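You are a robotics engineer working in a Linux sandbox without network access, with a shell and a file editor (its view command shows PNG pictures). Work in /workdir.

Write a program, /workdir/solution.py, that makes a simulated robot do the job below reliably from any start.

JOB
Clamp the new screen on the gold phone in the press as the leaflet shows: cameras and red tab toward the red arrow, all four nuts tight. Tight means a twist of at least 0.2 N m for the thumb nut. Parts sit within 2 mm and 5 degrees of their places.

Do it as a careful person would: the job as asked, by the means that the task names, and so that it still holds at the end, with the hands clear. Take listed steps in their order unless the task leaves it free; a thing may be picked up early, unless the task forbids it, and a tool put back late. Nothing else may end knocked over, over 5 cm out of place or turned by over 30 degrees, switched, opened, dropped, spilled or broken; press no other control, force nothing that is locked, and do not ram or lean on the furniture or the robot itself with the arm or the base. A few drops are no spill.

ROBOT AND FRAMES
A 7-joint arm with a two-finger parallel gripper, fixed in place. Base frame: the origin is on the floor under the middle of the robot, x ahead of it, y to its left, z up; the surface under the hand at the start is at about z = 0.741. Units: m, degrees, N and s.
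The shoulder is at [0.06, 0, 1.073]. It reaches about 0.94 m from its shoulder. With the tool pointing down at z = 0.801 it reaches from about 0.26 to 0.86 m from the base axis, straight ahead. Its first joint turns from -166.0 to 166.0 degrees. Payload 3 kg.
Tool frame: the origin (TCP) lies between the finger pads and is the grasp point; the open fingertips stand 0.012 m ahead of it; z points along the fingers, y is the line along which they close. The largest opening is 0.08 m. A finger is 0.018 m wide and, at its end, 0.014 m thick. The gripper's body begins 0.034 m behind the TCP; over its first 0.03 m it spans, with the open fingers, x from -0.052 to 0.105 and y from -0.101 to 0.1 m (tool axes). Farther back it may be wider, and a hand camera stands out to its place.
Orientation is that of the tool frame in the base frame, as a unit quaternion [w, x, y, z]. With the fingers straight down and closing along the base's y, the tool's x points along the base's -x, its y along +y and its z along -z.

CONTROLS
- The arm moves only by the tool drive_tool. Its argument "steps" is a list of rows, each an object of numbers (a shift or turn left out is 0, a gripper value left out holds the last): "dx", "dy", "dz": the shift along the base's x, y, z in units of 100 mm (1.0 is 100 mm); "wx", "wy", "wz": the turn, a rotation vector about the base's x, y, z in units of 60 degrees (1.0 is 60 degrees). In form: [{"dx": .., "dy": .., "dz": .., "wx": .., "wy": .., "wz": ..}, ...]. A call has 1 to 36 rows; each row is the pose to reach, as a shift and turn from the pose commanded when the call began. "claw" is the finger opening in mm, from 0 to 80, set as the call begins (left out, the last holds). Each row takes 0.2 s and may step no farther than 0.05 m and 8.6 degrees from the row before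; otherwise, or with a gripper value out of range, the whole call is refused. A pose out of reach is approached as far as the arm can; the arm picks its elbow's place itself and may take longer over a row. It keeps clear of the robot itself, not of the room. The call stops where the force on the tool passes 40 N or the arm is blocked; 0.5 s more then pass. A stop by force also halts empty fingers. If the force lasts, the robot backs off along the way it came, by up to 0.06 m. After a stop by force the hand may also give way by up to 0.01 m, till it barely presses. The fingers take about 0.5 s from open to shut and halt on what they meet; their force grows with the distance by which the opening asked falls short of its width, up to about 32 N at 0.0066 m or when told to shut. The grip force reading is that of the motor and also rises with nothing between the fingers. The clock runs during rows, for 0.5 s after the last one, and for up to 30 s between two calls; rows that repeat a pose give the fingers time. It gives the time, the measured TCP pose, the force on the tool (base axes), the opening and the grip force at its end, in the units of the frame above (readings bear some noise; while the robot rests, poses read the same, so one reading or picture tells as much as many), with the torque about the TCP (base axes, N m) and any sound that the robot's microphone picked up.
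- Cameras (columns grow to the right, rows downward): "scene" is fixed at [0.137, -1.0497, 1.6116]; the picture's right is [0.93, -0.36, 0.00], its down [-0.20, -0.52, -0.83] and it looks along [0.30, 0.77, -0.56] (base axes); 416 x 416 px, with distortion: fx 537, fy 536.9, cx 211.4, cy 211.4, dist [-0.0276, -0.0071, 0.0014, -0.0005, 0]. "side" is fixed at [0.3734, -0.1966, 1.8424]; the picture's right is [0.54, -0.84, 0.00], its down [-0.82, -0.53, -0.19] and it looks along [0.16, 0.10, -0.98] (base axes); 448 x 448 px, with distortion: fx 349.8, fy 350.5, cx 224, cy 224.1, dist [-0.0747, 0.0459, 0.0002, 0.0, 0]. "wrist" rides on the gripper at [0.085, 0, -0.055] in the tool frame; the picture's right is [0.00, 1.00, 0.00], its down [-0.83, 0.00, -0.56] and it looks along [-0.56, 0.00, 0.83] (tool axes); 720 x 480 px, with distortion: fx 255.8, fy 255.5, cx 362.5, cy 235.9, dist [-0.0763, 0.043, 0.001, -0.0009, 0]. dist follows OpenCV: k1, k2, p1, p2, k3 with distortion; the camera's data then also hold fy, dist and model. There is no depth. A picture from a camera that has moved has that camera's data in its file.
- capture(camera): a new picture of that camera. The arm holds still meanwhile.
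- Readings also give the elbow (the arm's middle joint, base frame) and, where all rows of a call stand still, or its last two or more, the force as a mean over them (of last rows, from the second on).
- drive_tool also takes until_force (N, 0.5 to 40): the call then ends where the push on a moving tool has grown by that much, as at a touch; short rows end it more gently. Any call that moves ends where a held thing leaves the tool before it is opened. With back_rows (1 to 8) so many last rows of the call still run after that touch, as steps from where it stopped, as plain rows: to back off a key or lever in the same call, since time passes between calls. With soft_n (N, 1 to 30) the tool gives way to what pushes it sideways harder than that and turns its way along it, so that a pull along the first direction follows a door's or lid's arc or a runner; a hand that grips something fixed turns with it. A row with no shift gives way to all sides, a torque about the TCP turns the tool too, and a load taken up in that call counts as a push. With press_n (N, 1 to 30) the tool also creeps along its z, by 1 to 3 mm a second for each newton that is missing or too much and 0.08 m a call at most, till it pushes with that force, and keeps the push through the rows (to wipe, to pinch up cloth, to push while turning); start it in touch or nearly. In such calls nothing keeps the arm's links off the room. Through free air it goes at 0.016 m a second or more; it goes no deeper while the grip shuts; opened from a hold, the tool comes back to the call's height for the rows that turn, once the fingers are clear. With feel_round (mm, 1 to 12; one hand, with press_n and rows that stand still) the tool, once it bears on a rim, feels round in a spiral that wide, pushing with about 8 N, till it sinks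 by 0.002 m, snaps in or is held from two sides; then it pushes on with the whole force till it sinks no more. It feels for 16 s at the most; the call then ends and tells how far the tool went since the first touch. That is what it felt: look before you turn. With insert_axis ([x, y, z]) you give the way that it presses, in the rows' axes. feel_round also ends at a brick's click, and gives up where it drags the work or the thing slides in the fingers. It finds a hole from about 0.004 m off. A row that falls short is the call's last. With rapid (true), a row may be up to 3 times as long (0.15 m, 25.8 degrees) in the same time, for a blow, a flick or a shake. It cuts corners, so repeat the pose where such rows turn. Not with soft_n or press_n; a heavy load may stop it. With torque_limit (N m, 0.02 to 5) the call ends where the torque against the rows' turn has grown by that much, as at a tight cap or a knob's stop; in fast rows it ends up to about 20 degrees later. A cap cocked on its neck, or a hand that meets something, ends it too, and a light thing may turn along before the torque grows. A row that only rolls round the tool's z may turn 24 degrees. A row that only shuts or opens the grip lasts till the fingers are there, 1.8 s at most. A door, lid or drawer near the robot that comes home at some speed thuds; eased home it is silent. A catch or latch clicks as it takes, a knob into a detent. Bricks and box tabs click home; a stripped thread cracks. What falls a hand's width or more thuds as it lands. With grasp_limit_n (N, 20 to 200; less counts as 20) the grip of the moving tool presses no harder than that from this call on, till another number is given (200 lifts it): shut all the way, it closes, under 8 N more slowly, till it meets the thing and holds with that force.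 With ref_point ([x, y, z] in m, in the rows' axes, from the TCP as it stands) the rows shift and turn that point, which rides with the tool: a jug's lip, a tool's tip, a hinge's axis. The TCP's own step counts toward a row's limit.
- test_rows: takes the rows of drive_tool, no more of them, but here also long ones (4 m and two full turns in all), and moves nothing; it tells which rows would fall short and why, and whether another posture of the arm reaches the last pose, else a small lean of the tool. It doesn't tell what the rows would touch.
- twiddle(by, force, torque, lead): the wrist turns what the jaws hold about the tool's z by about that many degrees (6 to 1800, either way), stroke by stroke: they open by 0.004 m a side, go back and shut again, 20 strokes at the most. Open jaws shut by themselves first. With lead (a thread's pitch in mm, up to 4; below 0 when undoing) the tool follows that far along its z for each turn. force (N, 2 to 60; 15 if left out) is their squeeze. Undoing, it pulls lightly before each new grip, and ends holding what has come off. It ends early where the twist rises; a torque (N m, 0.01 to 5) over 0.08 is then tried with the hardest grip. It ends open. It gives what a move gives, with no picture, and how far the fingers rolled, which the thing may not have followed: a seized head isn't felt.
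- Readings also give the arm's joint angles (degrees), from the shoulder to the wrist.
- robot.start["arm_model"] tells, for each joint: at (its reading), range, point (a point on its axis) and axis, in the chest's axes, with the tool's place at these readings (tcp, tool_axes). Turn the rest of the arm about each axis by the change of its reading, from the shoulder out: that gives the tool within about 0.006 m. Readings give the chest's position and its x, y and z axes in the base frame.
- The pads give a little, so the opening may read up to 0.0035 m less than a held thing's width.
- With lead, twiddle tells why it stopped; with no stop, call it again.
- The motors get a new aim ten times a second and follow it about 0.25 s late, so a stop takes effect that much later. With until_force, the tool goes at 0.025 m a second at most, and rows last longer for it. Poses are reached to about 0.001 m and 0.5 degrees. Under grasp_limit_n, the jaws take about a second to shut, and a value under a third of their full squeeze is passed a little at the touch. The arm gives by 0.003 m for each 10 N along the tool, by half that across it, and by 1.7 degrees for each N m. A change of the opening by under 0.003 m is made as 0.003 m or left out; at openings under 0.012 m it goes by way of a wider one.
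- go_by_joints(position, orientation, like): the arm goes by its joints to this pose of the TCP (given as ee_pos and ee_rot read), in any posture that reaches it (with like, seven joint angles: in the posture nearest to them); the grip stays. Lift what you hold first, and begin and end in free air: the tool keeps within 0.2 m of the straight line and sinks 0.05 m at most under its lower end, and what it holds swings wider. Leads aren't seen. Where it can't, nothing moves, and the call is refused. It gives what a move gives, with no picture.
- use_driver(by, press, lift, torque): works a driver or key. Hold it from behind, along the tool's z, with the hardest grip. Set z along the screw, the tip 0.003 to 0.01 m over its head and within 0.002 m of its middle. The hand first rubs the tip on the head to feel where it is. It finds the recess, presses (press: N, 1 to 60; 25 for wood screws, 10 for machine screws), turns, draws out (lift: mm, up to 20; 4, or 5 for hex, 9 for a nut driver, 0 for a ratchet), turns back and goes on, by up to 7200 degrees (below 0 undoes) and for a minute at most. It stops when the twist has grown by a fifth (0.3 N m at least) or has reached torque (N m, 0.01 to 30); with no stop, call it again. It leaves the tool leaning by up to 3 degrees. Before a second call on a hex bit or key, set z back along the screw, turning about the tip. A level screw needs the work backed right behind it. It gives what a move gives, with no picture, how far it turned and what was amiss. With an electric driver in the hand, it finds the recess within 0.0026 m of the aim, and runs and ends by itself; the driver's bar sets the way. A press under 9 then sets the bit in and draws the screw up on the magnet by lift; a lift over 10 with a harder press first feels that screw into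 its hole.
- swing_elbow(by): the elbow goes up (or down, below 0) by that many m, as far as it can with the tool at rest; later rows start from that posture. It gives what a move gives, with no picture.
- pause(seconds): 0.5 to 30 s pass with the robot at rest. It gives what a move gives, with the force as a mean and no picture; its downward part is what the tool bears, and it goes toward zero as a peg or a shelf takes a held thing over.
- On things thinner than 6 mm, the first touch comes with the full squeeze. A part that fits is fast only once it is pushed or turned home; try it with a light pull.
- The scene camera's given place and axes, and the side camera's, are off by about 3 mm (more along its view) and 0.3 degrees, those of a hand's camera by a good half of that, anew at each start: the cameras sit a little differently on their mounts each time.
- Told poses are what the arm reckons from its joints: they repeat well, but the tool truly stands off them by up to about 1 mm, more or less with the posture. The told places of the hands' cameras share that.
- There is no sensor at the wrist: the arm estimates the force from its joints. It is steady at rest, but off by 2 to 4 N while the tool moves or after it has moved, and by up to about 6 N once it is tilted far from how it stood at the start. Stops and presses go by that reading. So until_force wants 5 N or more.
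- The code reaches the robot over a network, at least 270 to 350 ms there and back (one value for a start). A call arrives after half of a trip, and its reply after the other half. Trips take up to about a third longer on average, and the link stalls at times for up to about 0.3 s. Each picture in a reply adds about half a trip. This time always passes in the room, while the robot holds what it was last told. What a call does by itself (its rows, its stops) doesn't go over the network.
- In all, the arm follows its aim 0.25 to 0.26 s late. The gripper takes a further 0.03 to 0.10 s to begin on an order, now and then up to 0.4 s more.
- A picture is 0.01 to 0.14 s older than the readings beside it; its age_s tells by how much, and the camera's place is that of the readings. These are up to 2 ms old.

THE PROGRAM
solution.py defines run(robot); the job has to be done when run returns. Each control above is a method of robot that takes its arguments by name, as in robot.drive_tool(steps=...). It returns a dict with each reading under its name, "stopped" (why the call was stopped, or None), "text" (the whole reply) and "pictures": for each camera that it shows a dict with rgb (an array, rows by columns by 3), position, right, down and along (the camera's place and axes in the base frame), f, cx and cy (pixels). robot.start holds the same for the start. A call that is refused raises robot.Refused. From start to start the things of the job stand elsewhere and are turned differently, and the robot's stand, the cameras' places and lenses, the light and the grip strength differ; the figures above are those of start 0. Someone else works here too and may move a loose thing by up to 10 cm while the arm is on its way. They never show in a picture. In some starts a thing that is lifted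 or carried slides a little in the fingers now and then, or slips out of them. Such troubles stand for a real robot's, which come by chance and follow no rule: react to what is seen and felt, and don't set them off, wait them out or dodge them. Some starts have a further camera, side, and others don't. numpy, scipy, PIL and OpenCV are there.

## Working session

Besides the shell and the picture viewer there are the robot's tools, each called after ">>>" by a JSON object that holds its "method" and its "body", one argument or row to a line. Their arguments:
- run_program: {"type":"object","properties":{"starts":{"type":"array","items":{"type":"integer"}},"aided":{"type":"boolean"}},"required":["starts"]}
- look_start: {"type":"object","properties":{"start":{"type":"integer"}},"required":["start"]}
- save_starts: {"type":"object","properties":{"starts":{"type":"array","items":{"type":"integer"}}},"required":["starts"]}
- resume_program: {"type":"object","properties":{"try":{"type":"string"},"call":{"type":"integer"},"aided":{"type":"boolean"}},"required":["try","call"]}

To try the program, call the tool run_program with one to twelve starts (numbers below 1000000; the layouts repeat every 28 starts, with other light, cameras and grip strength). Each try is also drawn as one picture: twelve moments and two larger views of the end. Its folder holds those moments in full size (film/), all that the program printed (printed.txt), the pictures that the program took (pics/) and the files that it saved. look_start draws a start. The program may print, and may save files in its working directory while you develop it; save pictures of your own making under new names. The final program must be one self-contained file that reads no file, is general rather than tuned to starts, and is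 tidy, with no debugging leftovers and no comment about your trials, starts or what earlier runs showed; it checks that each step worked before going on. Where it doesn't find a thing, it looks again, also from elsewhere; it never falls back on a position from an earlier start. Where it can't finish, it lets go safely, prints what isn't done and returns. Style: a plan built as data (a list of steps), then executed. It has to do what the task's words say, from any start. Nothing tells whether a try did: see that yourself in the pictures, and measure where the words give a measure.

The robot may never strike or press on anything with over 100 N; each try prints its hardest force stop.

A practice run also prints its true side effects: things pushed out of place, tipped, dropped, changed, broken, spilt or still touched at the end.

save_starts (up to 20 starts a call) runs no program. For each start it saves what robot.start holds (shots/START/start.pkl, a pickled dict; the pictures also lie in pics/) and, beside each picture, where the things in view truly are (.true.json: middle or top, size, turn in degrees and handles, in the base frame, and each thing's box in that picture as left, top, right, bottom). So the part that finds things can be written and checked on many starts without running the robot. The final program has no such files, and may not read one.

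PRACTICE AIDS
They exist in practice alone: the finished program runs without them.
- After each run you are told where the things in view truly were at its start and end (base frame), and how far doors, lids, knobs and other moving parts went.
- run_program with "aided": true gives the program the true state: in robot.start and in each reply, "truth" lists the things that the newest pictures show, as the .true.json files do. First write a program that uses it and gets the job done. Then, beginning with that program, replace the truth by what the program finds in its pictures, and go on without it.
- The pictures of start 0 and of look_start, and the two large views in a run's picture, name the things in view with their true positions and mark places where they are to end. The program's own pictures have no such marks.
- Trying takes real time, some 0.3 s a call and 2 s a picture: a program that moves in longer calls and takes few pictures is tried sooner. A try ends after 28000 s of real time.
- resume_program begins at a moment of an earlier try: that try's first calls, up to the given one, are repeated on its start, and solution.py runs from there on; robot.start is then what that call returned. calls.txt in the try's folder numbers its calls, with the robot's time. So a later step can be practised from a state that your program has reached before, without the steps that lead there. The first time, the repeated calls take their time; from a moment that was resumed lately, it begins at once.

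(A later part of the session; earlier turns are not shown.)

```bash
cd /workdir && cat src/e_bench.py
```

```text
# ---------------------------------------------------------------------------------------------
# The bench: what lies where, and how to get at it
# ---------------------------------------------------------------------------------------------

TABLE = 0.741               # roughly; the press base gives the true height
PARTS = {MOULD: 1, PAD: 1, PHONE: 1, SCREEN: 1, PLATE: 1, BUFFER: 4, NUT: 4}
LEVEL = 4                   # up to this tilt a part counts as lying flat
TIPPED = 15                 # from this tilt on a round part counts as fallen over
FREE_DEPTH = 0.42           # so far in front of the leaflet a part is well clear of the table's edge
FINGER_GAP = 14 * MM        # how much wider than a part the fingers open

# Rounds of (turn from the base, radius, height over the table, twist, lean) to look from.
OUTLOOKS = [
    [(25, 0.37, 0.26, 0, 0), (0, 0.37, 0.26, 0, 0), (-25, 0.37, 0.26, 0, 0),
     (-22, 0.62, 0.26, 0, 5), (0, 0.62, 0.26, 0, 5), (22, 0.62, 0.26, 0, 5)],
    [(38, 0.5, 0.3, 0, -10), (12, 0.7, 0.29, 0, -10), (-12, 0.7, 0.29, 0, -10),
     (-38, 0.5, 0.3, 0, -10), (-12, 0.33, 0.28, 0, -15), (12, 0.33, 0.28, 0, -15)],
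    [(15, 0.7, 0.28, 80, 0), (0, 0.45, 0.24, 80, 0), (0, 0.45, 0.24, -70, 0),
     (-15, 0.7, 0.28, -70, 0), (0, 0.7, 0.28, 170, -15)],
]


@dataclass(eq=False)
class Part:
    kind: Kind
    frame: np.ndarray


class Grasp(NamedTuple):
    cost: float
    frame: np.ndarray       # the part's pose, in the one of its equal turns that the grasp is for
    grip: np.ndarray        # the tool's pose in the part's frame
    width: float
    plain: bool             # upright and central enough to put the part into the press


def strain(tool, points, relief):
    """How awkward a tool pose is; infinite where it is out of reach or there is no room."""
    room = relief.room(apply(tool, points)) if in_reach(tool) else 0
    if not room:
        return np.inf
    return 12 / room + (twist(tool) / 100) ** 4 + max(0, stretch(tool) - 0.69) / 0.02


def grasps(kind, frame, relief):
    """The ways to take a part at this pose, the best first."""
    if kind.tilts and tilt_of(frame) > TIPPED:
        return []
    itself, found = Relief([(kind.shape, np.eye(4))], -1, margins=(1,)), []
    for (x, y, z, heading, width), lean in itertools.product(kind.grips, range(-32, 33, 8)):
        points = hand_points(width * MM + FINGER_GAP)
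        grip = hand(np.array([x, y, z]) * MM, heading, lean)
        grip[2, 3] += max(0, (z - 12) * MM - apply(grip, points[len(BODY_POINTS):])[:, 2].min())
        if not itself.room(apply(grip, points)):
            continue
        plain = y == 0 and abs(lean) <= (16 if kind.period else 0) and tilt_of(frame) < LEVEL
        for turn in kind.turns:
            cost = abs(x) / 12 + abs(lean) / 6 + (width == 60)
            cost += strain(frame @ turn @ grip, points, relief)
            if cost < np.inf:
                found.append(Grasp(cost, frame @ turn, grip, width * MM, plain))
    return sorted(found, key=lambda grasp: grasp.cost)


def cheapest(options):
    """Of (cost, ...) options, the one with the least cost."""
    return min(options, key=lambda option: option[0])


def easiest(frames, grips, width, relief):
    """Of these poses for a part, the one that suits the grips best, as (strain, pose)."""
    points = hand_points(width + FINGER_GAP)
    return cheapest([(sum(strain(frame @ grip, points, relief) for grip in grips), frame)
                     for frame in frames] or [(np.inf, None)])


def seat_of(kind, post=None):
    """A part's place in the frame of the base."""
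    return pose(np.r_[(0, 0) if post is None else POSTS[post], kind.seat] * MM)


class Bench:
    """Keeps track of the things on the bench, and moves the hand clear of them."""

    def __init__(self, robot):
        self.arm = Arm(robot)
        self.base = self.leaflet = None
        self.home = None            # where the base stood at first
        self.ground = None          # the corners of the work area, seen from the leaflet's foot
        self.loose, self.rests = [], []
        self.fitted = {}            # (kind, post): pose in the frame of the base
        self.held = None            # a part whose frame is its pose in the tool frame
        self.held_width = 0.0
        self.taken_from = None      # where the held part lay

    @property
    def table(self):
        return TABLE if self.base is None else self.base[2, 3]

    @property
    def foot(self):
        """The level frame at the leaflet's lower edge, with y away from the robot."""
        return level(self.leaflet[:3, 3], yaw_of(self.leaflet))

    def press(self):
        return [(BASE.shape, self.base)] + [(kind.shape, self.base @ frame)
                                            for (kind, _), frame in self.fitted.items()]

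    def fixtures(self):
        """The rests, the leaflet and the wall behind it."""
        if self.leaflet is None:
            return list(self.rests)
        return self.rests + [(LEAFLET, self.leaflet), (WALL, self.foot)]

    def things(self, without=None):
        return self.press() + self.fixtures() + [(part.kind.shape, part.frame)
                                                 for part in self.loose if part is not without]

    def relief(self, without=None):
        return Relief(self.things(without), self.table - 4 * MM)

    def travel(self, goal, opening=None):
        """Rise, go over whatever is on the way, and come down onto the goal."""
        arm, height = self.arm, self.table + 0.2
        if self.base is not None:
            points, relief = hand_points(max(arm.opening, opening or 0)), self.relief()
            if self.held:
                load = apply(self.held.frame, shape_points(self.held.kind.shape))
                points = np.vstack([points, load])
            path = [apply(tool, points) - tool[2, 3] * UP
                    for tool in [arm.tool] + route(arm.tool, goal, 0.012)]
            height = 0.02 + max((relief.height(place, 16) - place[:, 2]).max() for place in path)
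        if height > arm.tool[2, 3] + 3 * MM:
            arm.lift(height - arm.tool[2, 3])
        arm.raise_elbow()
        over = shifted(goal, max(0, height - goal[2, 3]) * UP)
        arm.move(over, 0.03 if self.held else 0.045,
                 **({} if opening is None else {"claw": min(80.0, opening / MM)}))
        if over[2, 3] > goal[2, 3]:
            arm.move(goal, 0.02)
        self.check_hold()

    def holds(self):
        return self.held is not None and -5 * MM < self.arm.opening - self.held_width < 4 * MM

    def check_hold(self):
        if self.held and not self.holds():
            raise Trouble(f"the {self.held.kind.name} is not in the fingers")

    def look_from(self, angle, distance, height, turn=0, lean=0):
        self.travel(hand(polar(angle, distance, self.table + height), angle + turn, lean),
                    None if self.held else 0.08)
        return self.look()

    def look(self):
        view = self.arm.look()
        if self.held:
            view.blockers.append((self.held.kind.shape, self.arm.tool @ self.held.frame))
        return view

    def look_beside(self, tool, opening):
        """Look at what lies under a tool pose from another side, for its height to show."""
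        relief, points = self.relief(), hand_points(opening)
        options = [shifted(tool, apply(level((0, 0, 0), yaw_of(tool @ DOWN)), offset))
                   for rise in (0.02, 0.05) for offset in ((-0.08, 0, rise), (0, 0.07, rise),
                                                           (0, -0.07, rise))]
        options = [option for option in options if strain(option, points, relief) < 4]
        self.travel((options + [shifted(tool, 0.06 * UP)])[0], opening)
        return self.look()

    def find_base(self):
        """Look round, from the hand's side outward, until the base shows."""
        start = azimuth((self.arm.tool if self.base is None else self.base)[:3, 3])
        angles = sorted({*range(-90, 91, 30), start}, key=lambda angle: abs(angle - start))
        for (distance, height, lean), angle in itertools.product(
                [(0.5, 0.29, 10), (0.62, 0.3, 0), (0.38, 0.26, 0)], angles):
            views = [self.look_from(angle, distance, height, lean=lean)]
            if (PLATE, None) in self.fitted:
                seat = self.fitted[PLATE, None]
                found = [result.frame @ turn @ inverse(seat) for turn in PLATE.turns
                         for result in find(views, PLATE, [self.table + seat[2, 3]])]
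                found = [frame for frame in found if marked(views, BASE, frame)]
            else:
                found = [result.frame for result in find(views, BASE, [self.table])]
            if found:
                self.base = level([*found[0][:2, 3], self.table], yaw_of(found[0]))
                return
        raise Trouble("the press base is nowhere to be seen")

    def calibrate(self):
        """Measure the base, and the camera's place on the hand, from all round."""
        angle, distance = azimuth(self.base[:3, 3]), min(radius(self.base[:3, 3]) - 0.03, 0.7)
        views = [self.look_from(angle, distance, 0.145, turn, lean)
                 for turn, lean in ((-80, 0), (-80, 20), (0, 0), (0, -20), (80, 0))]
        result = best_fit(views, BASE.shape, self.base,
                          [5, 5, 3, 0.02, 0.02, 2, 3, 3, 3, 0.3, 0.3, 0.3])
        if result.share < 0.82 or not marked(views, BASE, result.frame):
            raise Trouble("the pictures of the base do not agree")
        self.base = self.home = result.frame
        self.arm.correction = result.correction

    def find_leaflet(self):
        """The leaflet stands close behind the press, so the hand has to know it to keep off it."""
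        for turn, distance, lean in ((0, 0.58, 35), (0, 0.5, 25), (12, 0.6, 35), (-12, 0.6, 35)):
            angle = azimuth(self.base[:3, 3]) + turn
            views = [self.look_from(angle + side, distance, 0.26, -side, lean) for side in (2, -2)]
            self.leaflet = find_leaflet(views, self.base)
            if self.leaflet is not None:
                return
        raise Trouble("the leaflet is nowhere to be seen")

    def missing(self, kind):
        return (PARTS[kind] - sum(fitted is kind for fitted, _ in self.fitted)
                - sum(part.kind is kind for part in [*self.loose, self.held] if part))

    def find_parts(self):
        """Find all the parts that are not in the press yet."""
        views, loose = [], []
        ways = ["flat"] if self.ground is None else ["flat", "fallen", "raised", "askew"]
        for outlooks in OUTLOOKS:
            views += [self.look_from(azimuth(self.base[:3, 3]) + turn, *rest)
                      for turn, *rest in outlooks]
            self.loose = loose
            for way, kind in itertools.product(ways, PARTS):
                if self.missing(kind):
                    self.spot(views[::-1], kind, way)
            if not any(self.missing(kind) for kind in PARTS):
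                break
        if self.ground is None:
            places = [self.base[:3, 3]] + [part.frame[:3, 3] for part in self.loose]
            places = np.vstack([apply(inverse(self.foot), places)[:, :2], (0, -FREE_DEPTH)])
            self.ground = places.min(axis=0), places.max(axis=0)

    def near_ground(self, place, margin):
        """Whether a place is near enough to the work area to be on the table."""
        local = apply(inverse(self.foot), place)[:2]
        return (np.linalg.norm(local - np.clip(local, *self.ground)) < margin
                and local[1] > -FREE_DEPTH - 0.11 and radius(place) > 0.32)

    def spot(self, views, kind, way):
        """Add the missing parts of this kind that lie in this way."""
        heights = {"flat": [REST_HEIGHT] * (kind in (PHONE, SCREEN)) + [0],
                   "fallen": [0], "raised": [kind.seat * MM, 15 * MM],
                   "askew": [kind.seat * MM]}[way]
        relief, tilted = self.relief(), way in ("fallen", "askew")
        known = [part.frame for part in self.loose if part.kind is kind]
        known += [self.base @ seat for (other, _), seat in self.fitted.items() if other is kind]

        def plausible(frame):
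            clearance = kind.bottom(frame) - self.table
            if not tilted:
                clearance -= max(relief.height(frame[:3, 3]) - self.table, 0)
            return (gap_between(frame, self.base) < 0.62 and radius(frame[:3, 3]) > 0.24
                    and -9 * MM < clearance < (90 if tilted else 20 if kind.period else 6) * MM
                    and all(kind.apart(frame, other) for other in known))

        found = find(views, kind, self.table + np.array(heights), self.things(), plausible, tilted)
        for frame in [result.frame for result in found[:self.missing(kind)]]:
            if tilt_of(frame) < LEVEL and frame[2, 3] < self.table + 5 * MM:
                frame = level([*frame[:2, 3], self.table], yaw_of(frame))
            self.loose.append(Part(kind, frame))
            if self.ground is None:
                self.note_rest(self.loose[-1])

    def note_rest(self, part):
        """The phone and the screen come on rests, which they hide."""
        frame = level([*part.frame[:2, 3], self.table + REST_HEIGHT], yaw_of(part.frame))
        if (part.kind in (PHONE, SCREEN) and gap_between(frame, part.frame) < 6 * MM
                and tilt_of(part.frame) < LEVEL
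                and all(gap_between(frame, other) > 0.025 for _, other in self.rests)):
            self.rests.append((REST, frame))

    def measure_base(self, views, shift=2, turn=0.3):
        """Correct the pose of the base from close by, by way of the plate once that hides it."""
        covered = (PLATE, None) in self.fitted
        if covered:
            kind, seat, play = PLATE, self.fitted[PLATE, None], (0.7, 0.3)
        else:
            kind, seat, play = BASE, np.eye(4), (0.05, 0.02)
        others = [thing for thing in self.things()[1:] if thing[0] is not kind.shape]
        result = best_fit(views, kind.shape, self.base @ seat, leeway(kind, shift, *play, turn),
                          others, 0.8)
        if result.share < 0.55 or result.count < 15:
            raise Trouble("the base is not where it was")
        self.base = level([*result.frame[:2, 3], self.table], yaw_of(result.frame @ inverse(seat)))
        if covered:
            self.base = fit(views, COVERED_BASE, self.base, leeway(BASE, 0.6, 0.05, 0.02, 0.2),
                            self.things()[1:], (3, 2, 2)).frame
```

```bash
cd /workdir && cat src/f_job.py
```

```text
# ---------------------------------------------------------------------------------------------
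# Taking parts and laying them down
# ---------------------------------------------------------------------------------------------

LEANS = (-46, 30)           # how far the hand can lean with only its fingertips near the table


class Handler(Bench):

    def pose_over(self, part):
        """A tool pose from which to look at a part that cannot be gripped as it lies."""
        place, relief, points = part.kind.middle(part.frame), self.relief(), hand_points(0.04)
        tools = [hand(place + rise * UP, heading, lean) for rise in (0.05, 0.075, 0.1)
                 for heading in range(0, 360, 30) for lean in (0, 20)]
        cost, tool = cheapest((strain(tool, points, relief) + 60 * tool[2, 3], tool)
                              for tool in tools)
        if cost == np.inf:
            raise Trouble(f"the {part.kind.name} is out of reach")
        return tool

    def inspect(self, part):
        """Measure a part's pose from close by, and follow it up if it lies otherwise than known."""
        kind = part.kind
        for _ in range(3):
            options = grasps(kind, part.frame, self.relief(part))
            if options:
                tool = shifted(options[0].frame @ options[0].grip, 0.045 * UP)
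                opening = options[0].width + FINGER_GAP
            else:
                tool, opening = self.pose_over(part), 0.04
            views = [self.look_beside(tool, opening)]
            self.travel(tool)
            views.append(self.look())
            expected, part.frame = part.frame, self.measure(part, views)
            if np.linalg.norm(kind.middle(part.frame) - kind.middle(expected)) < 0.015:
                return self.note_rest(part)
        raise Trouble(f"the {kind.name} does not stay where it is")

    def measure(self, part, views):
        """The pose of a part in close views."""
        kind, others = part.kind, self.things(part)
        first = best_fit(views, kind.shape, part.frame, leeway(kind, 3, 1.5, 4, 2), others,
                         kind.usual_share - 0.05)
        fits = [first] if first.share > 0.6 else []
        if first.share < 0.78 or not marked(views, kind, first.frame):
            fits += find(views, kind, [kind.bottom(part.frame)], others,
                         lambda frame: gap_between(frame, part.frame) < 0.12, fallen=True)
        fits = [result for result in fits if result.suits(kind) and marked(views, kind, result.frame)]
        if not fits:
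            raise Trouble(f"the {kind.name} is not where it was")
        frame = max(fits, key=lambda result: result.share).frame
        if tilt_of(frame) > LEVEL:
            return frame
        frame = levelled(frame, kind.patch[2] * MM)
        if 0 < frame[2, 3] - self.table < 3 * MM:
            frame = fit(views, kind.shape, level([*frame[:2, 3], self.table], yaw_of(frame)),
                        leeway(kind, 2, 0.05, 0.02, 1), others, (4, 3, 2)).frame
        return frame

    def take(self, part, grasp):
        arm, kind, goal = self.arm, part.kind, grasp.frame @ grasp.grip
        self.travel(shifted(goal, 0.03 * UP), grasp.width + FINGER_GAP)
        if arm.creep(goal, 9, 3 * MM) and arm.tool[2, 3] > goal[2, 3] + 3 * MM:
            raise Trouble(f"the hand met something on its way down to the {kind.name}")
        arm.shut(kind.force)
        frame = inverse(arm.tool) @ grasp.frame
        self.loose.remove(part)
        self.held = Part(kind, shifted(frame, (0, -(frame @ grasp.grip)[1, 3], 0)))
        self.held_width, self.taken_from = grasp.width, arm.tool.copy()
        self.check_hold()
        arm.lift(0.025, 0.01)

    def measure_held(self, doubtful=False):
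        """Take a picture and correct the pose of the held part from it.

        One picture hardly tells how far off a small part is, so its height in the fingers
        stands unless the picture or a touch speaks against it.
        """
        view, kind = self.arm.look(), self.held.kind
        guess, enough = self.arm.tool @ self.held.frame, kind.usual_share - 0.05
        result = best_fit([view], kind.shape, guess, [4, 2, 3, 1, 4, 1 if kind.period else 0.01],
                          self.press(), enough)
        if not kind.period and not doubtful:
            steady = best_fit([view], kind.shape, guess, [2, 0.2, 0.1, 0.1, 1, 0.01],
                              self.press(), enough)
            result = steady if steady.share > result.share - 0.07 else result
        if not result.suits(kind):
            raise Trouble(f"the {kind.name} does not sit right in the fingers")
        self.held.frame = inverse(self.arm.tool) @ result.frame
        view.blockers.append((kind.shape, result.frame))
        return view

    def let_go(self):
        """Open the fingers and draw them up. Returns the part, which is loose again."""
        part = Part(self.held.kind, self.arm.tool @ self.held.frame)
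        self.arm.open(self.held_width + FINGER_GAP)
        self.held = None
        self.loose.append(part)
        self.arm.lift(0.05, 0.015)
        return part

    def lay_down(self, tool):
        """Lower the held part until it touches, which it should near this tool pose, and let go."""
        self.travel(shifted(tool, 0.02 * UP))
        if not self.arm.creep(shifted(tool, -0.008 * UP), 7):
            raise Trouble(f"there is nothing to bear the {self.held.kind.name}")
        self.check_hold()
        return self.let_go()

    def free_spot(self, kind, grips, width, also=()):
        """A free place in easy reach to lay a part down, with room for these grips."""
        relief = Relief(self.things() + list(also), self.table - 4 * MM)
        outline = shape_points(kind.shape)
        outline = outline[outline[:, 2] == outline[:, 2].min()] * (1, 1, 0)
        outline = np.vstack([outline, outline + 0.02 * unit(outline + 1e-9) * (1, 1, 0)])
        places = [polar(azimuth(self.base[:3, 3]) + turn, distance, self.table)
                  for turn in range(-40, 41, 2) for distance in np.arange(0.39, 0.72, 0.015)]
        remoteness = 8 * np.linalg.norm(places - self.base[:3, 3], axis=1)
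        least, best = np.inf, None
        for index in np.argsort(remoteness):
            place = places[index]
            if remoteness[index] + len(grips) > least:
                break
            if not self.near_ground(place, 0.05):
                continue
            frames = [level(place, azimuth(place) + heading) for heading in range(0, 360, 30)]
            frames = [frame for frame in frames if relief.room(apply(frame, outline)) == 16]
            cost, frame = easiest(frames, grips, width, relief)
            if cost + remoteness[index] < least and any(grasp.plain and grasp.cost < 3
                                                        for grasp in grasps(kind, frame, relief)):
                least, best = cost + remoteness[index], frame
        if best is None:
            raise Trouble(f"there is no free place for the {kind.name}")
        return best

    def move_aside(self, part, grasp, also):
        frame = self.free_spot(part.kind, [grasp.grip], grasp.width, also)
        self.take(part, grasp)
        part = self.lay_down(frame @ inverse(self.held.frame))
        part.frame = level([*part.frame[:2, 3], self.table], yaw_of(part.frame))

    def tipping_grips(self, part):
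        """The ways to take a fallen round part, as (cost, tool pose, lean to lay it down with)."""
        kind, tilt, relief = part.kind, tilt_of(part.frame), self.relief(part)
        _, _, height, _, width = kind.grips[0]
        place = [*kind.middle(part.frame)[:2], self.table + (height - 0.5) * MM]
        toward = np.degrees(np.arctan2(part.frame[1, 2], part.frame[0, 2]))
        step = 30 if tilt > 180 - TIPPED else 180 if kind is BUFFER else 360
        points, options = hand_points(width * MM + FINGER_GAP), []
        for turn, side, first in itertools.product(range(0, 360, step), (1, -1),
                                                   np.linspace(*LEANS, 6)):
            last = np.clip(first + side * tilt, *LEANS)
            tool = hand(place, toward + turn + 90 - 90 * side, first)
            options.append((strain(tool, points, relief) - abs(last - first) / 4, tool, last))
        return [option for option in options if option[0] < np.inf]

    def tip_up(self, part, tool, lean, also):
        """Take a fallen round part with the hand leaning one way; lay it down leaning the other."""
        kind = part.kind
        _, _, height, _, width = kind.grips[0]
        place = height * MM * UP
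        spot = self.free_spot(kind, [hand(place, 0, end) for end in LEANS], width * MM, also)
        self.take(part, Grasp(0, part.frame, inverse(part.frame) @ tool, width * MM, False))
        tool = spot @ hand(place, 0, lean)
        tool = shifted(tool, max(0, self.table - kind.bottom(tool @ self.held.frame)) * UP)
        self.travel(shifted(tool, 0.02 * UP))
        self.arm.creep(tool, 7)
        self.let_go()

    def slides(self, part, flat):
        """The shifts that take a part off what it leans on and into nothing else, the best first."""
        outline = apply(flat, shape_points(part.kind.shape))
        things = self.things(part)
        apart = [thing for thing in things if Relief([thing], 0, ()).height(outline).max() == 0]
        relief, others = Relief(things, 0, (3,)), Relief(apart, 0, ())
        options = []
        for heading in range(0, 360, 10):
            way = (flat @ level((0, 0, 0), heading))[:3, 0]
            downhill = way @ part.frame[:3, 2]
            for length in np.arange(0.005, 0.16, 0.005) if downhill > -0.03 else ():
                if (others.height(outline + length * way).any()
                        or not self.near_ground(flat[:3, 3] + length * way, 0.11)):
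                    break
                if length > 0.02 and not relief.height(outline + length * way, 3).any():
                    options.append((length - 0.1 * downhill, length * way))
        return [shift for _, shift in sorted(options, key=lambda option: option[0])]

    def drag_free(self, part):
        """Press the shut fingers on a part that leans or is shut in, and slide it into the open."""
        kind, relief, points = part.kind, self.relief(part), hand_points(0)
        flat = level([*part.frame[:2, 3], self.table], yaw_of(part.frame))
        for shift in self.slides(part, flat)[::2]:
            place = kind.middle(part.frame) + (0.012 if kind.period else 0) * unit(shift)
            place[2] = Relief([(kind.shape, part.frame)], 0).height(place, 6) + 12 * MM
            cost, tool = easiest([hand(place, heading) for heading in range(0, 360, 30)],
                                 [np.eye(4)], 0, relief)
            cost += strain(shifted(tool, shift), points, relief)
            if cost < np.inf and grasps(kind, shifted(flat, shift), relief):
                self.travel(shifted(tool, 0.02 * UP), 0)
                if not self.arm.creep(shifted(tool, -0.01 * UP), 6):
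                    raise Trouble(f"the fingers do not find the {kind.name}")
                self.arm.drag(shift, press_n=8)
                self.arm.lift(0.05, 0.015)
                part.frame = shifted(flat, shift)
                return
        raise Trouble(f"the hand cannot get at the {kind.name}")

    def rearrange(self, part, also=()):
        """Bring a part nearer to lying flat in the open, clear of the things given."""
        options = grasps(part.kind, part.frame, self.relief(part))
        tipping = self.tipping_grips(part) if part.kind.tilts and not options else []
        if options:
            self.move_aside(part, options[0], also)
        elif tipping and tilt_of(part.frame) > TIPPED:
            self.tip_up(part, *cheapest(tipping)[1:], also)
        else:
            self.drag_free(part)

    def best_grasp(self, part, seats):
        """The best grasp that takes the part straight to one of the seats, as (cost, grasp)."""
        relief = self.relief(part)
        found = grasps(part.kind, part.frame, relief)
        options = [(grasp.cost + easiest(seats, [grasp.grip], grasp.width, relief)[0], grasp)
                   for grasp in found[:40] if grasp.plain]
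        return cheapest(options + [(100 if found else 200, None)])

    def fetch(self, kind, post):
        """Take a part of this kind in a grip with which it can go into the press."""
        seats = [self.base @ seat_of(kind, post) @ turn for turn in kind.turns]
        for _ in range(6):
            parts = [part for part in self.loose if part.kind is kind]
            if not parts:
                raise Trouble(f"the {kind.name} is nowhere to be seen")
            part = min(parts, key=lambda part: self.best_grasp(part, seats)[0])
            self.inspect(part)
            _, grasp = self.best_grasp(part, seats)
            if grasp:
                return self.take(part, grasp)
            self.rearrange(part)
        raise Trouble(f"the {kind.name} cannot be taken so that it goes into the press")
```

```bash
cd /workdir && cat src/g_job.py src/z_plan.py dev/dbg.py
```

```text
# ---------------------------------------------------------------------------------------------
# The job
# ---------------------------------------------------------------------------------------------

POST_TOP = 77 * MM
POST_REACH = 0.786          # how far from the shoulder a nut can be turned with an upright hand
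POST_ROOM = 0.05            # what a post needs in front of the leaflet for the hand to swing round
POST_OPENING = 0.026
SNUG = 70.4 * MM            # the height of a nut that is about to meet its buffer
PITCH = 1 * MM
STROKE = 180
NUT_OPENING = NUT.grips[0][4] * MM + FINGER_GAP
TIGHT = 0.28                # the twist that proves 0.2 N m in spite of the noise in its reading
WRENCH = 0.42               # the twist up to which the nuts are turned
NEAR_HOME = 0.04            # how far from its first place the press may stay


class Job(Handler):

    # Making room -----------------------------------------------------------------------------

    def posts(self, base):
        return apply(base, np.c_[POSTS * MM, np.zeros(4)])

    def shortfall(self, base):
        """How much nearer the base has to come for the hand to work at all four posts."""
        return max(max(radius(post) - POST_REACH, apply(inverse(self.foot), post)[1] + POST_ROOM)
                   for post in self.posts(base))

    def wanted_base(self):
        inward = -level((0, 0, 0), azimuth(self.base[:3, 3]))[:3, 0]
        shortfall = self.shortfall(self.base)
        return shifted(self.base, inward * (shortfall + 4 * MM) * (shortfall > 0))

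    def clear_round_press(self):
        """Move the small parts that the built-up press would shut in."""
        base = self.wanted_base()
        press = [(BASE.shape, base), (PLATE.shape, base @ seat_of(PLATE))]
        press += [(NUT.shape, base @ seat_of(NUT, post)) for post in range(4)]
        for part in [part for part in self.loose if not part.kind.period]:
            others = [(other.kind.shape, other.frame) for other in self.loose
                      if other is not part and not other.kind.period]
            relief = Relief(press + others + self.fixtures(), self.table - 4 * MM)
            crowded = Relief(press, self.table).height(part.frame[:3, 3], 16) > self.table + MM
            if crowded or not any(grasp.cost < 5.5
                                  for grasp in grasps(part.kind, part.frame, relief)):
                if grasps(part.kind, part.frame, self.relief(part)):
                    self.inspect(part)
                    self.rearrange(part, press)

    def slide_press(self, tool, opening, shift):
        """Grip the press at this tool pose, slide it, and see where it has come to stand."""
        arm = self.arm
        self.travel(shifted(tool, 0.045 * UP), opening)
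        if arm.creep(tool, 9):
            raise Trouble("the hand met something on its way down to the press")
        arm.shut(FIRM)
        arm.drag(shift)
        self.base = shifted(self.base, (arm.tool - tool)[:3, 3] * (1, 1, 0))
        arm.open(opening)
        arm.lift(0.05)
        self.remeasure_base()

    def draw_press_near(self):
        """Draw the base by its posts, each along its diagonal so that the base does not turn."""
        wanted, footprint = self.wanted_base(), shape_points(BASE.shape)
        for _ in range(8):
            others, options = Relief(self.things()[1:], self.table - 4 * MM), []
            for post, length in itertools.product(self.posts(self.base), range(6, 31, 3)):
                pull = unit(post - self.base[:3, 3]) * length * MM
                moved = shifted(self.base, pull)
                if others.room(apply(moved, footprint)):
                    left = max(self.shortfall(moved) + 2 * MM, 0) + 0.2 * gap_between(moved, wanted)
                    options.append((left, post, pull))
            if self.shortfall(self.base) <= 0 or not options:
                break
            _, post, pull = cheapest(options)
            heading, relief = np.degrees(np.arctan2(pull[1], pull[0])), self.relief()
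            tools = [(strain(tool, hand_points(POST_OPENING), relief) + 3 * (turn % 180 == 0), tool)
                     for turn in (90, -90, 0, 180)
                     for tool in [hand(post + 0.055 * UP, heading + turn)]]
            self.slide_press(cheapest(tools)[1], POST_OPENING, pull)
        if self.shortfall(self.base) > 8 * MM:
            raise Trouble("the base cannot be drawn within reach")

    def slide_press_back(self):
        """If the press was drawn far, push it back by the plate's handle, with a finger's face."""
        for _ in range(4):
            shift = (self.home - self.base)[:3, 3] * (1, 1, 0)
            if np.linalg.norm(shift) < NEAR_HOME:
                return
            shift -= 0.7 * NEAR_HOME * unit(shift)
            relief, options = self.relief(), []
            for grasp in grasps(PLATE, self.base @ self.fitted[PLATE, None], relief):
                tool, opening = grasp.frame @ grasp.grip, grasp.width + FINGER_GAP
                cost = grasp.cost + strain(shifted(tool, shift), hand_points(opening), relief)
                options.append((cost - 8 * abs(tool[:3, 1] @ unit(shift)), tool, opening))
            cost, tool, opening = cheapest(options + [(np.inf, None, None)])
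            if cost == np.inf:
                break
            self.slide_press(tool, opening, shift)
        raise Trouble("the press cannot be pushed back")

    def remeasure_base(self):
        angle, distance = azimuth(self.base[:3, 3]), min(radius(self.base[:3, 3]) - 0.02, 0.72)
        self.measure_base([self.look_from(angle, distance, 0.16, turn) for turn in (0, 80)], 6, 4)

    # Building the stack ----------------------------------------------------------------------

    def offset(self, frame, seat):
        """How far a part is beside its seat and over it, and how far it is turned or tilted."""
        local = inverse(self.base @ seat) @ frame
        return np.hypot(*local[:2, 3]), local[2, 3], max(tilt_of(local), abs(yaw_of(local)))

    def lower_onto(self, kind, post):
        """Line the held part up over its seat and let it down. Returns that seat."""
        arm = self.arm
        seats = [self.base @ seat_of(kind, post) @ turn for turn in kind.turns]
        if kind is NUT:
            seats = [seat for seat in seats if twist(seat @ inverse(self.held.frame)) > 70]
        _, seat = easiest(seats, [inverse(self.held.frame)], self.held_width, self.relief())
        seat = inverse(self.base) @ seat

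        def tool(height):
            return shifted(self.base @ seat @ inverse(self.held.frame), height * UP)

        self.travel(tool(POST_TOP + 0.018 - kind.seat * MM))
        for attempt in range(3):
            self.measure_base([self.measure_held(doubtful=attempt > 0)])
            arm.move(tool((kind.hover + 6) * MM), 0.012)
            self.measure_base([self.measure_held()])
            arm.move(tool(kind.hover * MM))
            arm.creep(tool(-8 * MM), 7)
            if arm.tool[2, 3] - tool(0)[2, 3] > kind.fall * MM and kind in (MOULD, PLATE, BUFFER):
                arm.feel_in(9)
            self.check_hold()
            if kind.period:
                self.measure_held()
            beside, over, _ = self.offset(arm.tool @ self.held.frame, seat)
            if beside < 2 * MM and over < kind.fall * MM:
                return seat
            arm.move(tool((kind.hover + 10) * MM), 0.01)
        raise Trouble(f"the {kind.name} does not go onto its seat")

    def accept(self, part, post):
        """Count a part as fitted if it sits in its place. Returns whether it does."""
        kind = part.kind
        seat = min((seat_of(kind, post) @ turn for turn in kind.turns),
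                   key=lambda seat: self.offset(part.frame, seat)[2])
        beside, over, turned = self.offset(part.frame, seat)
        if kind is NUT:
            seat, over = shifted(seat, min(over, 0) * UP), max(over, 0)
        if beside > 1.7 * MM or abs(over) > 2.5 * MM or turned > (3 if kind.period else 9):
            return False
        self.loose.remove(part)
        self.fitted[kind, post] = seat
        return True

    def is_in(self, kind, post):
        """Whether a part sits in this place, after a close look at any that seems to."""
        place = self.base @ seat_of(kind, post)
        for part in [part for part in self.loose if part.kind is kind]:
            if gap_between(part.frame, place) < 8 * MM and (kind, post) not in self.fitted:
                self.inspect(part)
                self.accept(part, post)
        return (kind, post) in self.fitted

    def put_in(self, kind, post=None):
        if self.is_in(kind, post):
            return
        self.fetch(kind, post)
        seat = self.lower_onto(kind, post)
        part, views = self.let_go(), [self.look()]
        result = best_fit(views, kind.shape, self.base @ seat, leeway(kind, 2, 2, 0.5, 1),
                          self.things(part), kind.usual_share - 0.05)
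        if result.suits(kind) and marked(views, kind, result.frame):
            part.frame = result.frame
            if self.accept(part, post):
                return
        part.frame = self.base @ seat
        if not self.is_in(kind, post):
            raise Trouble(f"the {kind.name} does not sit in its place")

    # The nuts --------------------------------------------------------------------------------

    def start_nut(self, post):
        """Set a nut on its post and, without letting go, turn it until the thread has it."""
        arm = self.arm
        self.fetch(NUT, post)
        seat = self.lower_onto(NUT, post)
        axis, angles = self.base @ seat, np.linspace(0, -twist(arm.tool) - 110, 34)
        turns = [level(angle / 360 * PITCH * UP, angle) for angle in angles]
        self.fitted[NUT, post], self.held = seat @ turns[-1], None
        tools = [axis @ turn @ inverse(axis) @ arm.tool for turn in turns]
        arm.follow(tools[1:18])
        arm.follow(tools[18:])
        arm.open(NUT_OPENING)
        arm.lift(0.025, 0.0125)

    def nut_grip(self, post):
        """The tool pose in which a stroke on a nut begins."""
        place = apply(self.base @ self.fitted[NUT, post], NUT.grips[0][2] * MM * UP)
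        return hand(place, azimuth(place) + MIDDLE_TWIST + 85)

    def measure_nut(self, post):
        """Go over the nut on a post. Returns its height."""
        self.travel(shifted(self.nut_grip(post), 0.028 * UP), NUT_OPENING)
        views, seat = [self.look()], self.fitted.pop((NUT, post))
        result = best_fit(views, NUT.shape, self.base @ seat, leeway(NUT, 0.5, 2, 0.1, 0),
                          self.things(), NUT.usual_share)
        beside, over, _ = self.offset(result.frame, seat)
        if not result.suits(NUT) or beside > 2 * MM:
            raise Trouble("the nut is not on its post")
        self.fitted[NUT, post] = shifted(seat, over * UP)
        return seat[2, 3] + over

    def reach_nut(self, post):
        self.arm.move(shifted(self.nut_grip(post), 0.014 * UP))
        if self.arm.creep(self.nut_grip(post), 9, 3 * MM):
            raise Trouble("the hand met something on its way down to a nut")

    def screw_on(self, post):
        """Start a nut on its post and run it down to just over its buffer."""
        arm, lead = self.arm, PITCH * STROKE / 360
        if not self.is_in(NUT, post):
            self.start_nut(post)
        for _ in range(4):
            height = min(self.measure_nut(post), NUT.seat * MM)
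            if height < SNUG + PITCH:
                return
            self.reach_nut(post)
            strokes = int((height - SNUG) / lead)
            for _ in range(strokes):
                arm.roll(STROKE, sink=lead, claw=0, grasp_limit_n=FIRM)
                arm.roll(-STROKE, claw=NUT_OPENING / MM)
            self.fitted[NUT, post] = shifted(self.fitted[NUT, post], -strokes * lead * UP)
            arm.lift(0.028, 0.014)
        raise Trouble("the nut does not go down its thread")

    def turn_hard(self, post):
        """Give a nut one stroke. Returns whether it was tight before that."""
        arm, grip = self.arm, {"claw": 0, "grasp_limit_n": FIRM}
        self.measure_nut(post)
        self.reach_nut(post)
        was_tight = arm.roll(70, step=4, torque_limit=TIGHT, **grip)
        arm.open(NUT_OPENING)
        arm.roll(STROKE - 70, step=8, torque_limit=WRENCH, **grip)
        arm.open(NUT_OPENING)
        arm.lift(0.028, 0.014)
        return was_tight

    def tighten(self):
        """Go over the nuts crosswise until all four have proved tight in two rounds."""
        for post in range(4):
            if (NUT, post) not in self.fitted:
                self.screw_on(post)
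        proofs = np.zeros(4)
        for _ in range(12):
            self.remeasure_base()
            proofs += [self.turn_hard(post) for post in range(4)]
            if proofs.min() >= 2:
                return
        raise Trouble("the nuts do not become tight")

    # Getting clear ---------------------------------------------------------------------------

    def withdraw(self):
        """Put back whatever the hand holds, and draw the hand up."""
        if self.holds():
            self.lay_down(self.taken_from)
        self.held = None
        self.arm.open(self.arm.opening + FINGER_GAP)
        self.arm.lift(np.clip(self.table + 0.2 - self.arm.tool[2, 3], 0, 0.1))

    def recover(self):
        """Get the hand empty and clear, and look at everything again."""
        self.withdraw()
        if self.leaflet is not None:
            try:
                self.remeasure_base()
            except Trouble:
                self.find_base()
                self.remeasure_base()
            self.find_parts()
        elif self.base is not None:
            self.find_base()


PLAN = [
    ("find the press base", Job.find_base),
    ("measure the base and the camera", Job.calibrate),
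    ("find the leaflet", Job.find_leaflet),
    ("find the parts", Job.find_parts),
    ("clear the room round the press", Job.clear_round_press),
    ("bring the press within reach", Job.draw_press_near),
    ("set the mould on the two pins", Job.put_in, MOULD),
    ("lay the phone in the mould, cameras toward the arrow", Job.put_in, PHONE),
    ("lay the screen on the phone, red tab toward the arrow", Job.put_in, SCREEN),
    ("lay the pad on the screen", Job.put_in, PAD),
    ("slide the plate onto the four posts", Job.put_in, PLATE),
    *[(f"put a buffer on post {post + 1}", Job.put_in, BUFFER, post) for post in range(4)],
    *[(f"screw a nut onto post {post + 1}", Job.screw_on, post) for post in range(4)],
    ("tighten the four nuts crosswise", Job.tighten),
    ("put the press back near its first place", Job.slide_press_back),
    ("take the hand away", Job.withdraw),
]
ATTEMPTS = 5


def run(robot):
    job = Job(robot)
    for number, (title, action, *arguments) in enumerate(PLAN):
        for attempt in range(ATTEMPTS):
            try:
                if attempt:
                    job.recover()
                action(job, *arguments)
                break
            except (Trouble, robot.Refused) as trouble:
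                print(f"Trouble with the step '{title}': {trouble}.")
        else:
            with suppress(Trouble, robot.Refused):
                job.withdraw()
            print("Not done: " + "; ".join(step[0] for step in PLAN[number:]) + ".")
            return
    print("The screen is clamped on the phone, and all four nuts are tight.")


import pickle as _pk, time as _tm, traceback as _tb
_CAP=3200; _LOG=[]; _JL=[]; _R=[None]; _D=[0]
def _P(F): return '%s y%.1f t%.1f'%((F[:3,3]*1000).round(1).tolist(),yaw_of(F),tilt_of(F))
class _Rec:
    def __init__(s,r): s.r=r; s.start=r.start; s.last=r.start; s.Refused=r.Refused; s.n=0; s.pics=0; s.truth=r.start.get('truth')
    def __getattr__(s,name):
        def call(**k):
            if s.last['time']>_CAP: raise SystemError('time cap')
            o=getattr(s.r,name)(**k); s.n+=1
            if name=='capture': s.pics+=1; s.truth=o.get('truth')
            elif 'ee_pos' in o:
                s.last=o; snd=[l for l in o['text'].split('\n') if l.startswith(('sound','heard','mic')) or 'thud' in l or 'click' in l or 'crack' in l]
                _JL.append((s.n,name,o['time'],o['ee_pos'],o['joint angles'],o['opening'],o['grip_force']))
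                if 'feel_round' in k: print('      feel:',[l for l in o['text'].split('\n') if 'fe' in l or 'sank' in l])
                if (o['stopped'] and 'torque_limit' not in k) or snd or name!='drive_tool': print('      #%d %s t%.0f z%.1f F%s op%.1f | %s %s'%(s.n,name,o['time'],o['ee_pos'][2]*1e3,o['ft_force'],o['opening']*1e3,(o['stopped'] or '')[:75],snd or ''),*([round(k['by']),o.get('fingers rolled'),o['joint angles'][2::4]] if name in('twiddle','swing_elbow') else []))
            return o
        return call
def _wrap(cls,name,post=None):
    f=getattr(cls,name)
    def g(self,*a,**k):
        r=f(self,*a,**k)
        if post: post(self,r,*a)
        return r
    setattr(cls,name,g)
_bf=best_fit
def best_fit(views,shape,guess,spread,*a,**k):
    r=_bf(views,shape,guess,spread,*a,**k); import sys; who=sys._getframe(1).f_code.co_name
    if who!='find':
        d=inverse(guess)@r.frame; print('      #%d p%d %s %.2f n%d d%s r%s'%(_R[0].n,_R[0].pics,who,r.share,r.count,(d[:3,3]*1e3).round(1).tolist(),turn_between(np.eye(4),d).round(1).tolist()))
        _LOG.append((who,_R[0].pics,[(v.frame,v.told,v.blockers[0][1],_R[0].last["opening"]) for v in views],[k.name for k in (BASE,*PARTS) if k.shape is shape],guess,r.frame,_R[0].truth))
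    return r
def _gr(self,r,part,g): print('    took',part.kind.name,'cost %.1f'%g.cost,'grip',(g.grip[:3,3]*1e3).round(1).tolist(),'tilt %.0f twist %.0f r %.3f'%(tilt_of(g.grip@DOWN),twist(self.arm.tool),radius(self.arm.tool[:3,3])),'op %.1f'%(self.arm.opening*1e3))
_wrap(Job,'take',_gr)
_wrap(Job,'offset',lambda s,r,*a:print('      offset %.1f over %.1f turn %.1f'%(r[0]*1e3,r[1]*1e3,r[2])))
_wrap(Job,'lay_down',lambda s,r,*a:print('    laid',_P(r.frame)))
_wrap(Job,'remeasure_base',lambda s,r,*a:print('    base',_P(s.base),'short %.1f'%(s.shortfall(s.base)*1e3) if s.leaflet is not None else ''))
_wrap(Job,'spot',lambda s,r,v,k,w:(s.missing(k) or w!='flat') and print('    missing',k.name,s.missing(k),'views',len(v),w,'cpu%.0f'%_tm.process_time()))
_wrap(Job,'measure_nut',lambda s,r,p:print('    nut',p,'%.1f'%(r*1e3),[(t['name'][:9],t['foot_top_z'][0],t['tilt']) for t in _R[0].truth or [] if t['name'] in('thumb nut','pressure plate') and t['centre'][2]>.79]))
_wrap(Job,'inspect',lambda s,r,p:print('    seen',_P(p.frame),[(t['foot_top_z'][0],t['tilt']) for t in _R[0].truth or [] if np.linalg.norm(t['centre'][:2]-p.frame[:2,3])<.01 and 'rest' not in t['name']]))
_J=[None]
_wrap(Job,'turn_hard',lambda s,r,p:print('    hard',p,int(r),'j7',[round(_JL[i][4][6]-_JL[i-1][4][6]) for i in (-4,-2)],'grip',_JL[-4][6]))
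_ST=[]
def _state(j): return dict(base=j.base,home=j.home,leaflet=j.leaflet,ground=j.ground,loose=[(p.kind.name,p.frame) for p in j.loose],rests=[r[1] for r in j.rests],fitted={(k.name,p):f for (k,p),f in j.fitted.items()},tool=j.arm.tool.copy(),correction=j.arm.correction,mount=j.arm.mount,n=_R[0].n,pics=_R[0].pics)
_rc=Job.recover
def _recover(s): _ST.append(('trouble',_state(s))); return _rc(s)
Job.recover=_recover
_wrap(Job,'tip_up',lambda s,r,p,t,l,a:print('Tipped',p.kind.name,_P(p.frame),'last %.0f'%l))
_wrap(Job,'drag_free',lambda s,r,p:print('Dragged',p.kind.name,_P(p.frame)))
_wrap(Job,'find_parts',lambda s,r:print('    parts',[(p.kind.name,_P(p.frame)) for p in s.loose if tilt_of(p.frame)>0]))
def _step(title,f):
    def g(job,*a):
        _J[0]=job; _ST.append((title,_state(job))); print('== #%d t%.0f cpu%.0f %s'%(_R[0].n,_R[0].last['time'],_tm.process_time(),title)); return f(job,*a)
    return g
PLAN=[(t,_step(t,f),*a) for t,f,*a in PLAN]
_run=run
def run(robot):
    import io,sys
    _R[0]=_Rec(robot); out=sys.stdout; f=open('debug.txt','w'); sys.stdout=f
    try: _run(_R[0])
    except Exception: _tb.print_exc(file=f)
    finally: sys.stdout=out; f.close(); _pk.dump(_LOG,open('fits.pkl','wb')); _pk.dump(_ST,open('states.pkl','wb')); _pk.dump(_JL,open('joints.pkl','wb'))
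    L=open('debug.txt').read().split('\n'); print('\n'.join(l[:150] for l in L if l and l[0] not in ' ='),'| last:',[l for l in L if l.startswith('==')][-1],''.join(l.split()[2] for l in L if l.startswith('    hard')),'grip',max(j[6] for j in _JL))
```

View /workdir/start0/pics/000_scene.png

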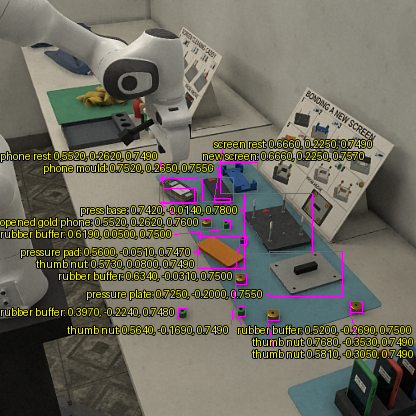

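```bash
cd /workdir && cat dev/x6.py dev/restore.py dev/off.py dev/t22.py; ls runs | tail -30; ls runs/024_start104; cat runs/026_start104/printed.txt | head -60
```

```text
def run(robot):
    job = restore(robot); arm = job.arm; home = arm.tool.copy(); last = [robot.start]
    note = arm.note
    def n2(r): last[0] = r; note(r)
    arm.note = n2
    job.held = Part(NUT, inverse(arm.tool) @ level(arm.tool[:3, 3] - 0.0155 * UP, yaw_of(arm.tool @ DOWN))); job.held_width = 0.0269
    def say(tag, pic=True):
        extra = ''
        if pic:
            T = robot.capture(camera='wrist')['truth']; t = min([t for t in T if t['name'] == 'thumb nut'], key=lambda t: np.linalg.norm(t['centre'] - arm.tool[:3, 3]))
            try: job.measure_held(True)
            except Trouble: pass
            f = arm.tool @ job.held.frame
            extra = (t['centre'], t['foot_top_z'][0], t['tilt'], 'seen', (f[:3, 3] * 1e3).round(1).tolist(), round(tilt_of(f)))
        print(tag, (arm.tool[:3, 3] * 1e3).round(1), (arm.stopped or '-')[:17], last[0]['ft_force'], *extra, flush=True)
    say('hover'); arm.shut(FIRM)
    for d, press in (((0, 0), 0), ((-1.2, 0), 0), ((-2.4, 0), 0), ((0, 0), 6), ((1.2, 0), 0)):
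        t = shifted(home, (d[0] * MM, d[1] * MM, -3 * MM)); arm.move(t); arm.move(t)
        arm.creep(shifted(t, -0.014 * UP), 6); say('TOUCH %s %s' % (d, press))
        axis = level((arm.tool @ job.held.frame)[:3, 3]); t0 = arm.tool.copy()
        tools = [axis @ level((0, 0, a / 360 * MM), a) @ inverse(axis) @ t0 for a in np.linspace(0, -190, 30)]
        arm.follow(tools[1:], **({'press_n': press} if press else {})); say(' turned')
        t1 = arm.tool.copy()
        arm.follow([shifted(t1, h * MM * UP) for h in range(1, 11)], until_force=6); say(' pulled')
        caught = bool(arm.stopped)
        tools = [axis @ level((0, 0, a / 360 * MM), a) @ inverse(axis) @ t0 for a in np.linspace(-190, 25, 30)]
        arm.follow([shifted(x, (1 if caught else 7) * MM * UP) for x in tools[1:]])
        if caught:
            t1 = arm.tool.copy(); arm.follow([shifted(t1, h * MM * UP) for h in range(1, 8)], until_force=6); say(' undone')
            if arm.stopped: break
        arm.move(home)
# restore.py run title|index -> prints python source of restore(robot) for experiments
import pickle,sys,glob,numpy as np
run=glob.glob('runs/'+sys.argv[1]+'*')[0]; ST=pickle.load(open(run+'/states.pkl','rb'))
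s=[x for t,x in ST if x['n']<=int(sys.argv[2])][-1]
np.set_printoptions(precision=7,threshold=9999,linewidth=999)
print('''
def restore(robot):
    from numpy import array, float32
    s=%r
    K={k.name:k for k in PARTS}
    job=Job.__new__(Job); arm=job.arm=Arm.__new__(Arm); arm.robot=robot; arm.note(robot.start); arm.mount,arm.correction=s['mount'],s['correction']
    job.base,job.home,job.leaflet,job.ground=s['base'],s['home'],s['leaflet'],s['ground']
    job.loose=[Part(K[k],f) for k,f in s['loose']]; job.rests=[(REST,f) for f in s['rests']]; job.fitted={(K[k],p):f for (k,p),f in s['fitted'].items()}
    job.held=None; job.held_width=0; job.taken_from=None
    return job
'''%s)
exec(open('dev/show.py').read().split("if __name__")[0])
def picview(path,corr,mount,opening=.08):
    j=json.load(open(path[:-4]+'.json')); j['rgb']=cv2.imread(path)[:,:,::-1]; v=View(j); v.frame=v.told@corr; v.blockers=[(hand_shape(opening),v.told@inverse(mount))]; return v
def offline(run):
    run,L,P=load(run); e=L[-1]; corr=inverse(e[2][0][1])@e[2][0][0]; mount=inverse(e[2][0][2])@e[2][0][1]
    job=Job.__new__(Job); job.leaflet=None; job.loose=[]; job.rests=[]; job.fitted={}; job.held=None
    job.base=[x for x in L if 'base' in x[0] or x[0]=='calibrate'][-1][5]
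    job.ground=cv2.convexHull(np.float32([[400,-350],[800,-350],[800,350],[400,350]]))
    return job,L,lambda n:picview(P[n],corr,mount)
# offline: measure_base by plate on logged views
exec(open('dev/off.py').read())
for run in sys.argv[1:]:
    job,L,V=offline(run); out=[]; nb=0; nn=0
    for e in L:
        if e[0]!='measure_base' or e[3] or len(e[2])>1: continue
        job.base=e[4]; tool=e[2][0][2]
        job.fitted={(MOULD,None):seat_of(MOULD),(PLATE,None):seat_of(PLATE)}
        for t in e[6] or []:
            k={'rubber buffer':BUFFER,'thumb nut':NUT}.get(t['name'])
            for p in range(4):
                if k and np.linalg.norm(apply(job.base,np.r_[POSTS[p]*MM,0])[:2]-t['centre'][:2])<.003 and t['foot_top_z'][0]<.82: job.fitted[k,p]=shifted(seat_of(k,p),(0,0,-.005*(k is NUT)))
        v=V(e[1]); v.frame,v.told=e[2][0][:2]; v.blockers=[(hand_shape(e[2][0][3]),tool),(NUT.shape,tool@DOWN@pose((0,0,-.0155)))]
        others=[t for t in job.things()[1:] if t[0] is not PLATE.shape]
        r=best_fit([v],PLATE.shape,job.base@seat_of(PLATE),leeway(PLATE,2,.7,.3,.3),others,.8)
        try: job.measure_base([v])
        except Trouble: print('fail',e[1])
        out.append((r.share,r.count,*((inverse(e[5])@r.frame)[:3,3]*1e3),*((inverse(e[5])@job.base)[:2,3]*1e3)))
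    out=np.array(out); print(run,len(out),'min share',np.sort(out[:,0])[:3].round(2),'n',out[:,1].min(),'mean',out[:,2:].mean(0).round(2),'max',np.abs(out[:,[2,3,5,6]]).max(0).round(2))
016_start47
017_start47
018_start47
019_start3
019_start5
020_start3
021_start57
021_start58
021_start61
022_start57
022_start61
022_start62
022_start65
022_start67
022_start70
022_start72
022_start78
023_start62
024_start100
024_start101
024_start104
024_start106
024_start84
024_start93
024_start94
024_start95
024_start96
024_start99
025_start104
026_start104
calls.txt
debug.txt
film
film.png
fits.pkl
joints.pkl
pics
printed.txt
solution.py
states.pkl
hover [413.8 698.9 842.4] - [-0.2, -0.7, -1.1] [0.415, 0.699, 0.834] 0.826 1 seen [413.8, 699.2, 826.7] 0
TOUCH (0, 0) 0 [413.7 699.1 834.1] stopped in row 4: [-0.2, -1.5, -0.5] [0.413, 0.699, 0.825] 0.817 0 seen [413.1, 699.3, 818.5] 0
 turned [413.4 699.2 833.7] - [4.0, -0.2, 0.0] [0.413, 0.699, 0.824] 0.817 0 seen [414.4, 698.8, 817.9] 0
 pulled [413.4 699.2 833.7] stopped in row 5: [1.6, -0.3, 0.0] [0.413, 0.699, 0.824] 0.817 0 seen [414.5, 698.8, 817.9] 0
 undone [413.2 699.1 842.6] - [-0.5, -1.0, -0.8] [0.413, 0.699, 0.833] 0.825 0 seen [410.8, 698.3, 825.7] 1
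TOUCH (-1.2, 0) 0 [413.3 699.2 834.6] stopped in row 4: [0.9, -1.4, -0.5] [0.413, 0.699, 0.825] 0.817 0 seen [412.4, 699.4, 818.5] 0
 turned [411.2 699.4 833.9] - [1.6, -0.9, 0.8] [0.413, 0.699, 0.824] 0.817 0 seen [413.8, 698.8, 818.0] 0
 pulled [411.2 699.4 833.9] stopped in row 4: [0.7, -1.3, 0.1] [0.413, 0.699, 0.824] 0.817 0 seen [413.8, 698.8, 818.0] 0
 undone [413.5 699.8 842.8] - [-0.4, -0.5, -1.4] [0.412, 0.699, 0.834] 0.822 20 seen [408.0, 697.1, 827.7] 4
TOUCH (-2.4, 0) 0 [412.  699.1 836. ] stopped in row 4: [0.7, -1.6, 0.6] [0.411, 0.699, 0.828] 0.816 20 seen [409.9, 699.2, 822.6] 15
 turned [406.8 699.6 835.8] - [-0.1, -1.4, 0.1] [0.408, 0.699, 0.827] 0.815 17 seen [410.0, 698.9, 820.8] 16
 pulled [407.  699.5 845.5] - [0.3, -1.2, -1.6] [0.408, 0.699, 0.837] 0.826 16 seen [410.8, 698.6, 830.1] 15
TOUCH (0, 0) 6 [413.7 699.1 836.3] stopped in row 5: [0.3, -0.9, 0.3] [0.413, 0.699, 0.827] 0.816 14 seen [410.6, 699.2, 821.4] 14
 turned [406.7 699.9 833.8] - [-0.7, -0.3, 2.3] [0.407, 0.7, 0.825] 0.814 15 seen [409.7, 699.3, 818.9] 14
 pulled [406.8 699.5 842.6] - [0.1, -0.5, -0.8] [0.407, 0.699, 0.834] 0.823 11 seen [409.8, 698.7, 827.1] 11
TOUCH (1.2, 0) 0 [414.3 699.7 833.6] stopped in row 6: [-1.5, -1.3, -3.4] [0.413, 0.7, 0.827] 0.819 0 seen [411.0, 700.0, 818.0] 2
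 turned [408.4 700.2 833.7] - [1.8, -1.2, -3.5] [0.412, 0.7, 0.824] 0.817 0 seen [412.8, 699.3, 817.9] 0
 pulled [408.4 700.2 833.7] stopped in row 4: [0.2, -2.2, -2.5] [0.412, 0.7, 0.824] 0.817 0 seen [412.8, 699.3, 817.9] 0
 undone [414.  701.3 842.8] - [-0.1, -0.3, -0.8] [0.411, 0.7, 0.833] 0.825 0 seen [409.4, 699.5, 825.5] 1
```

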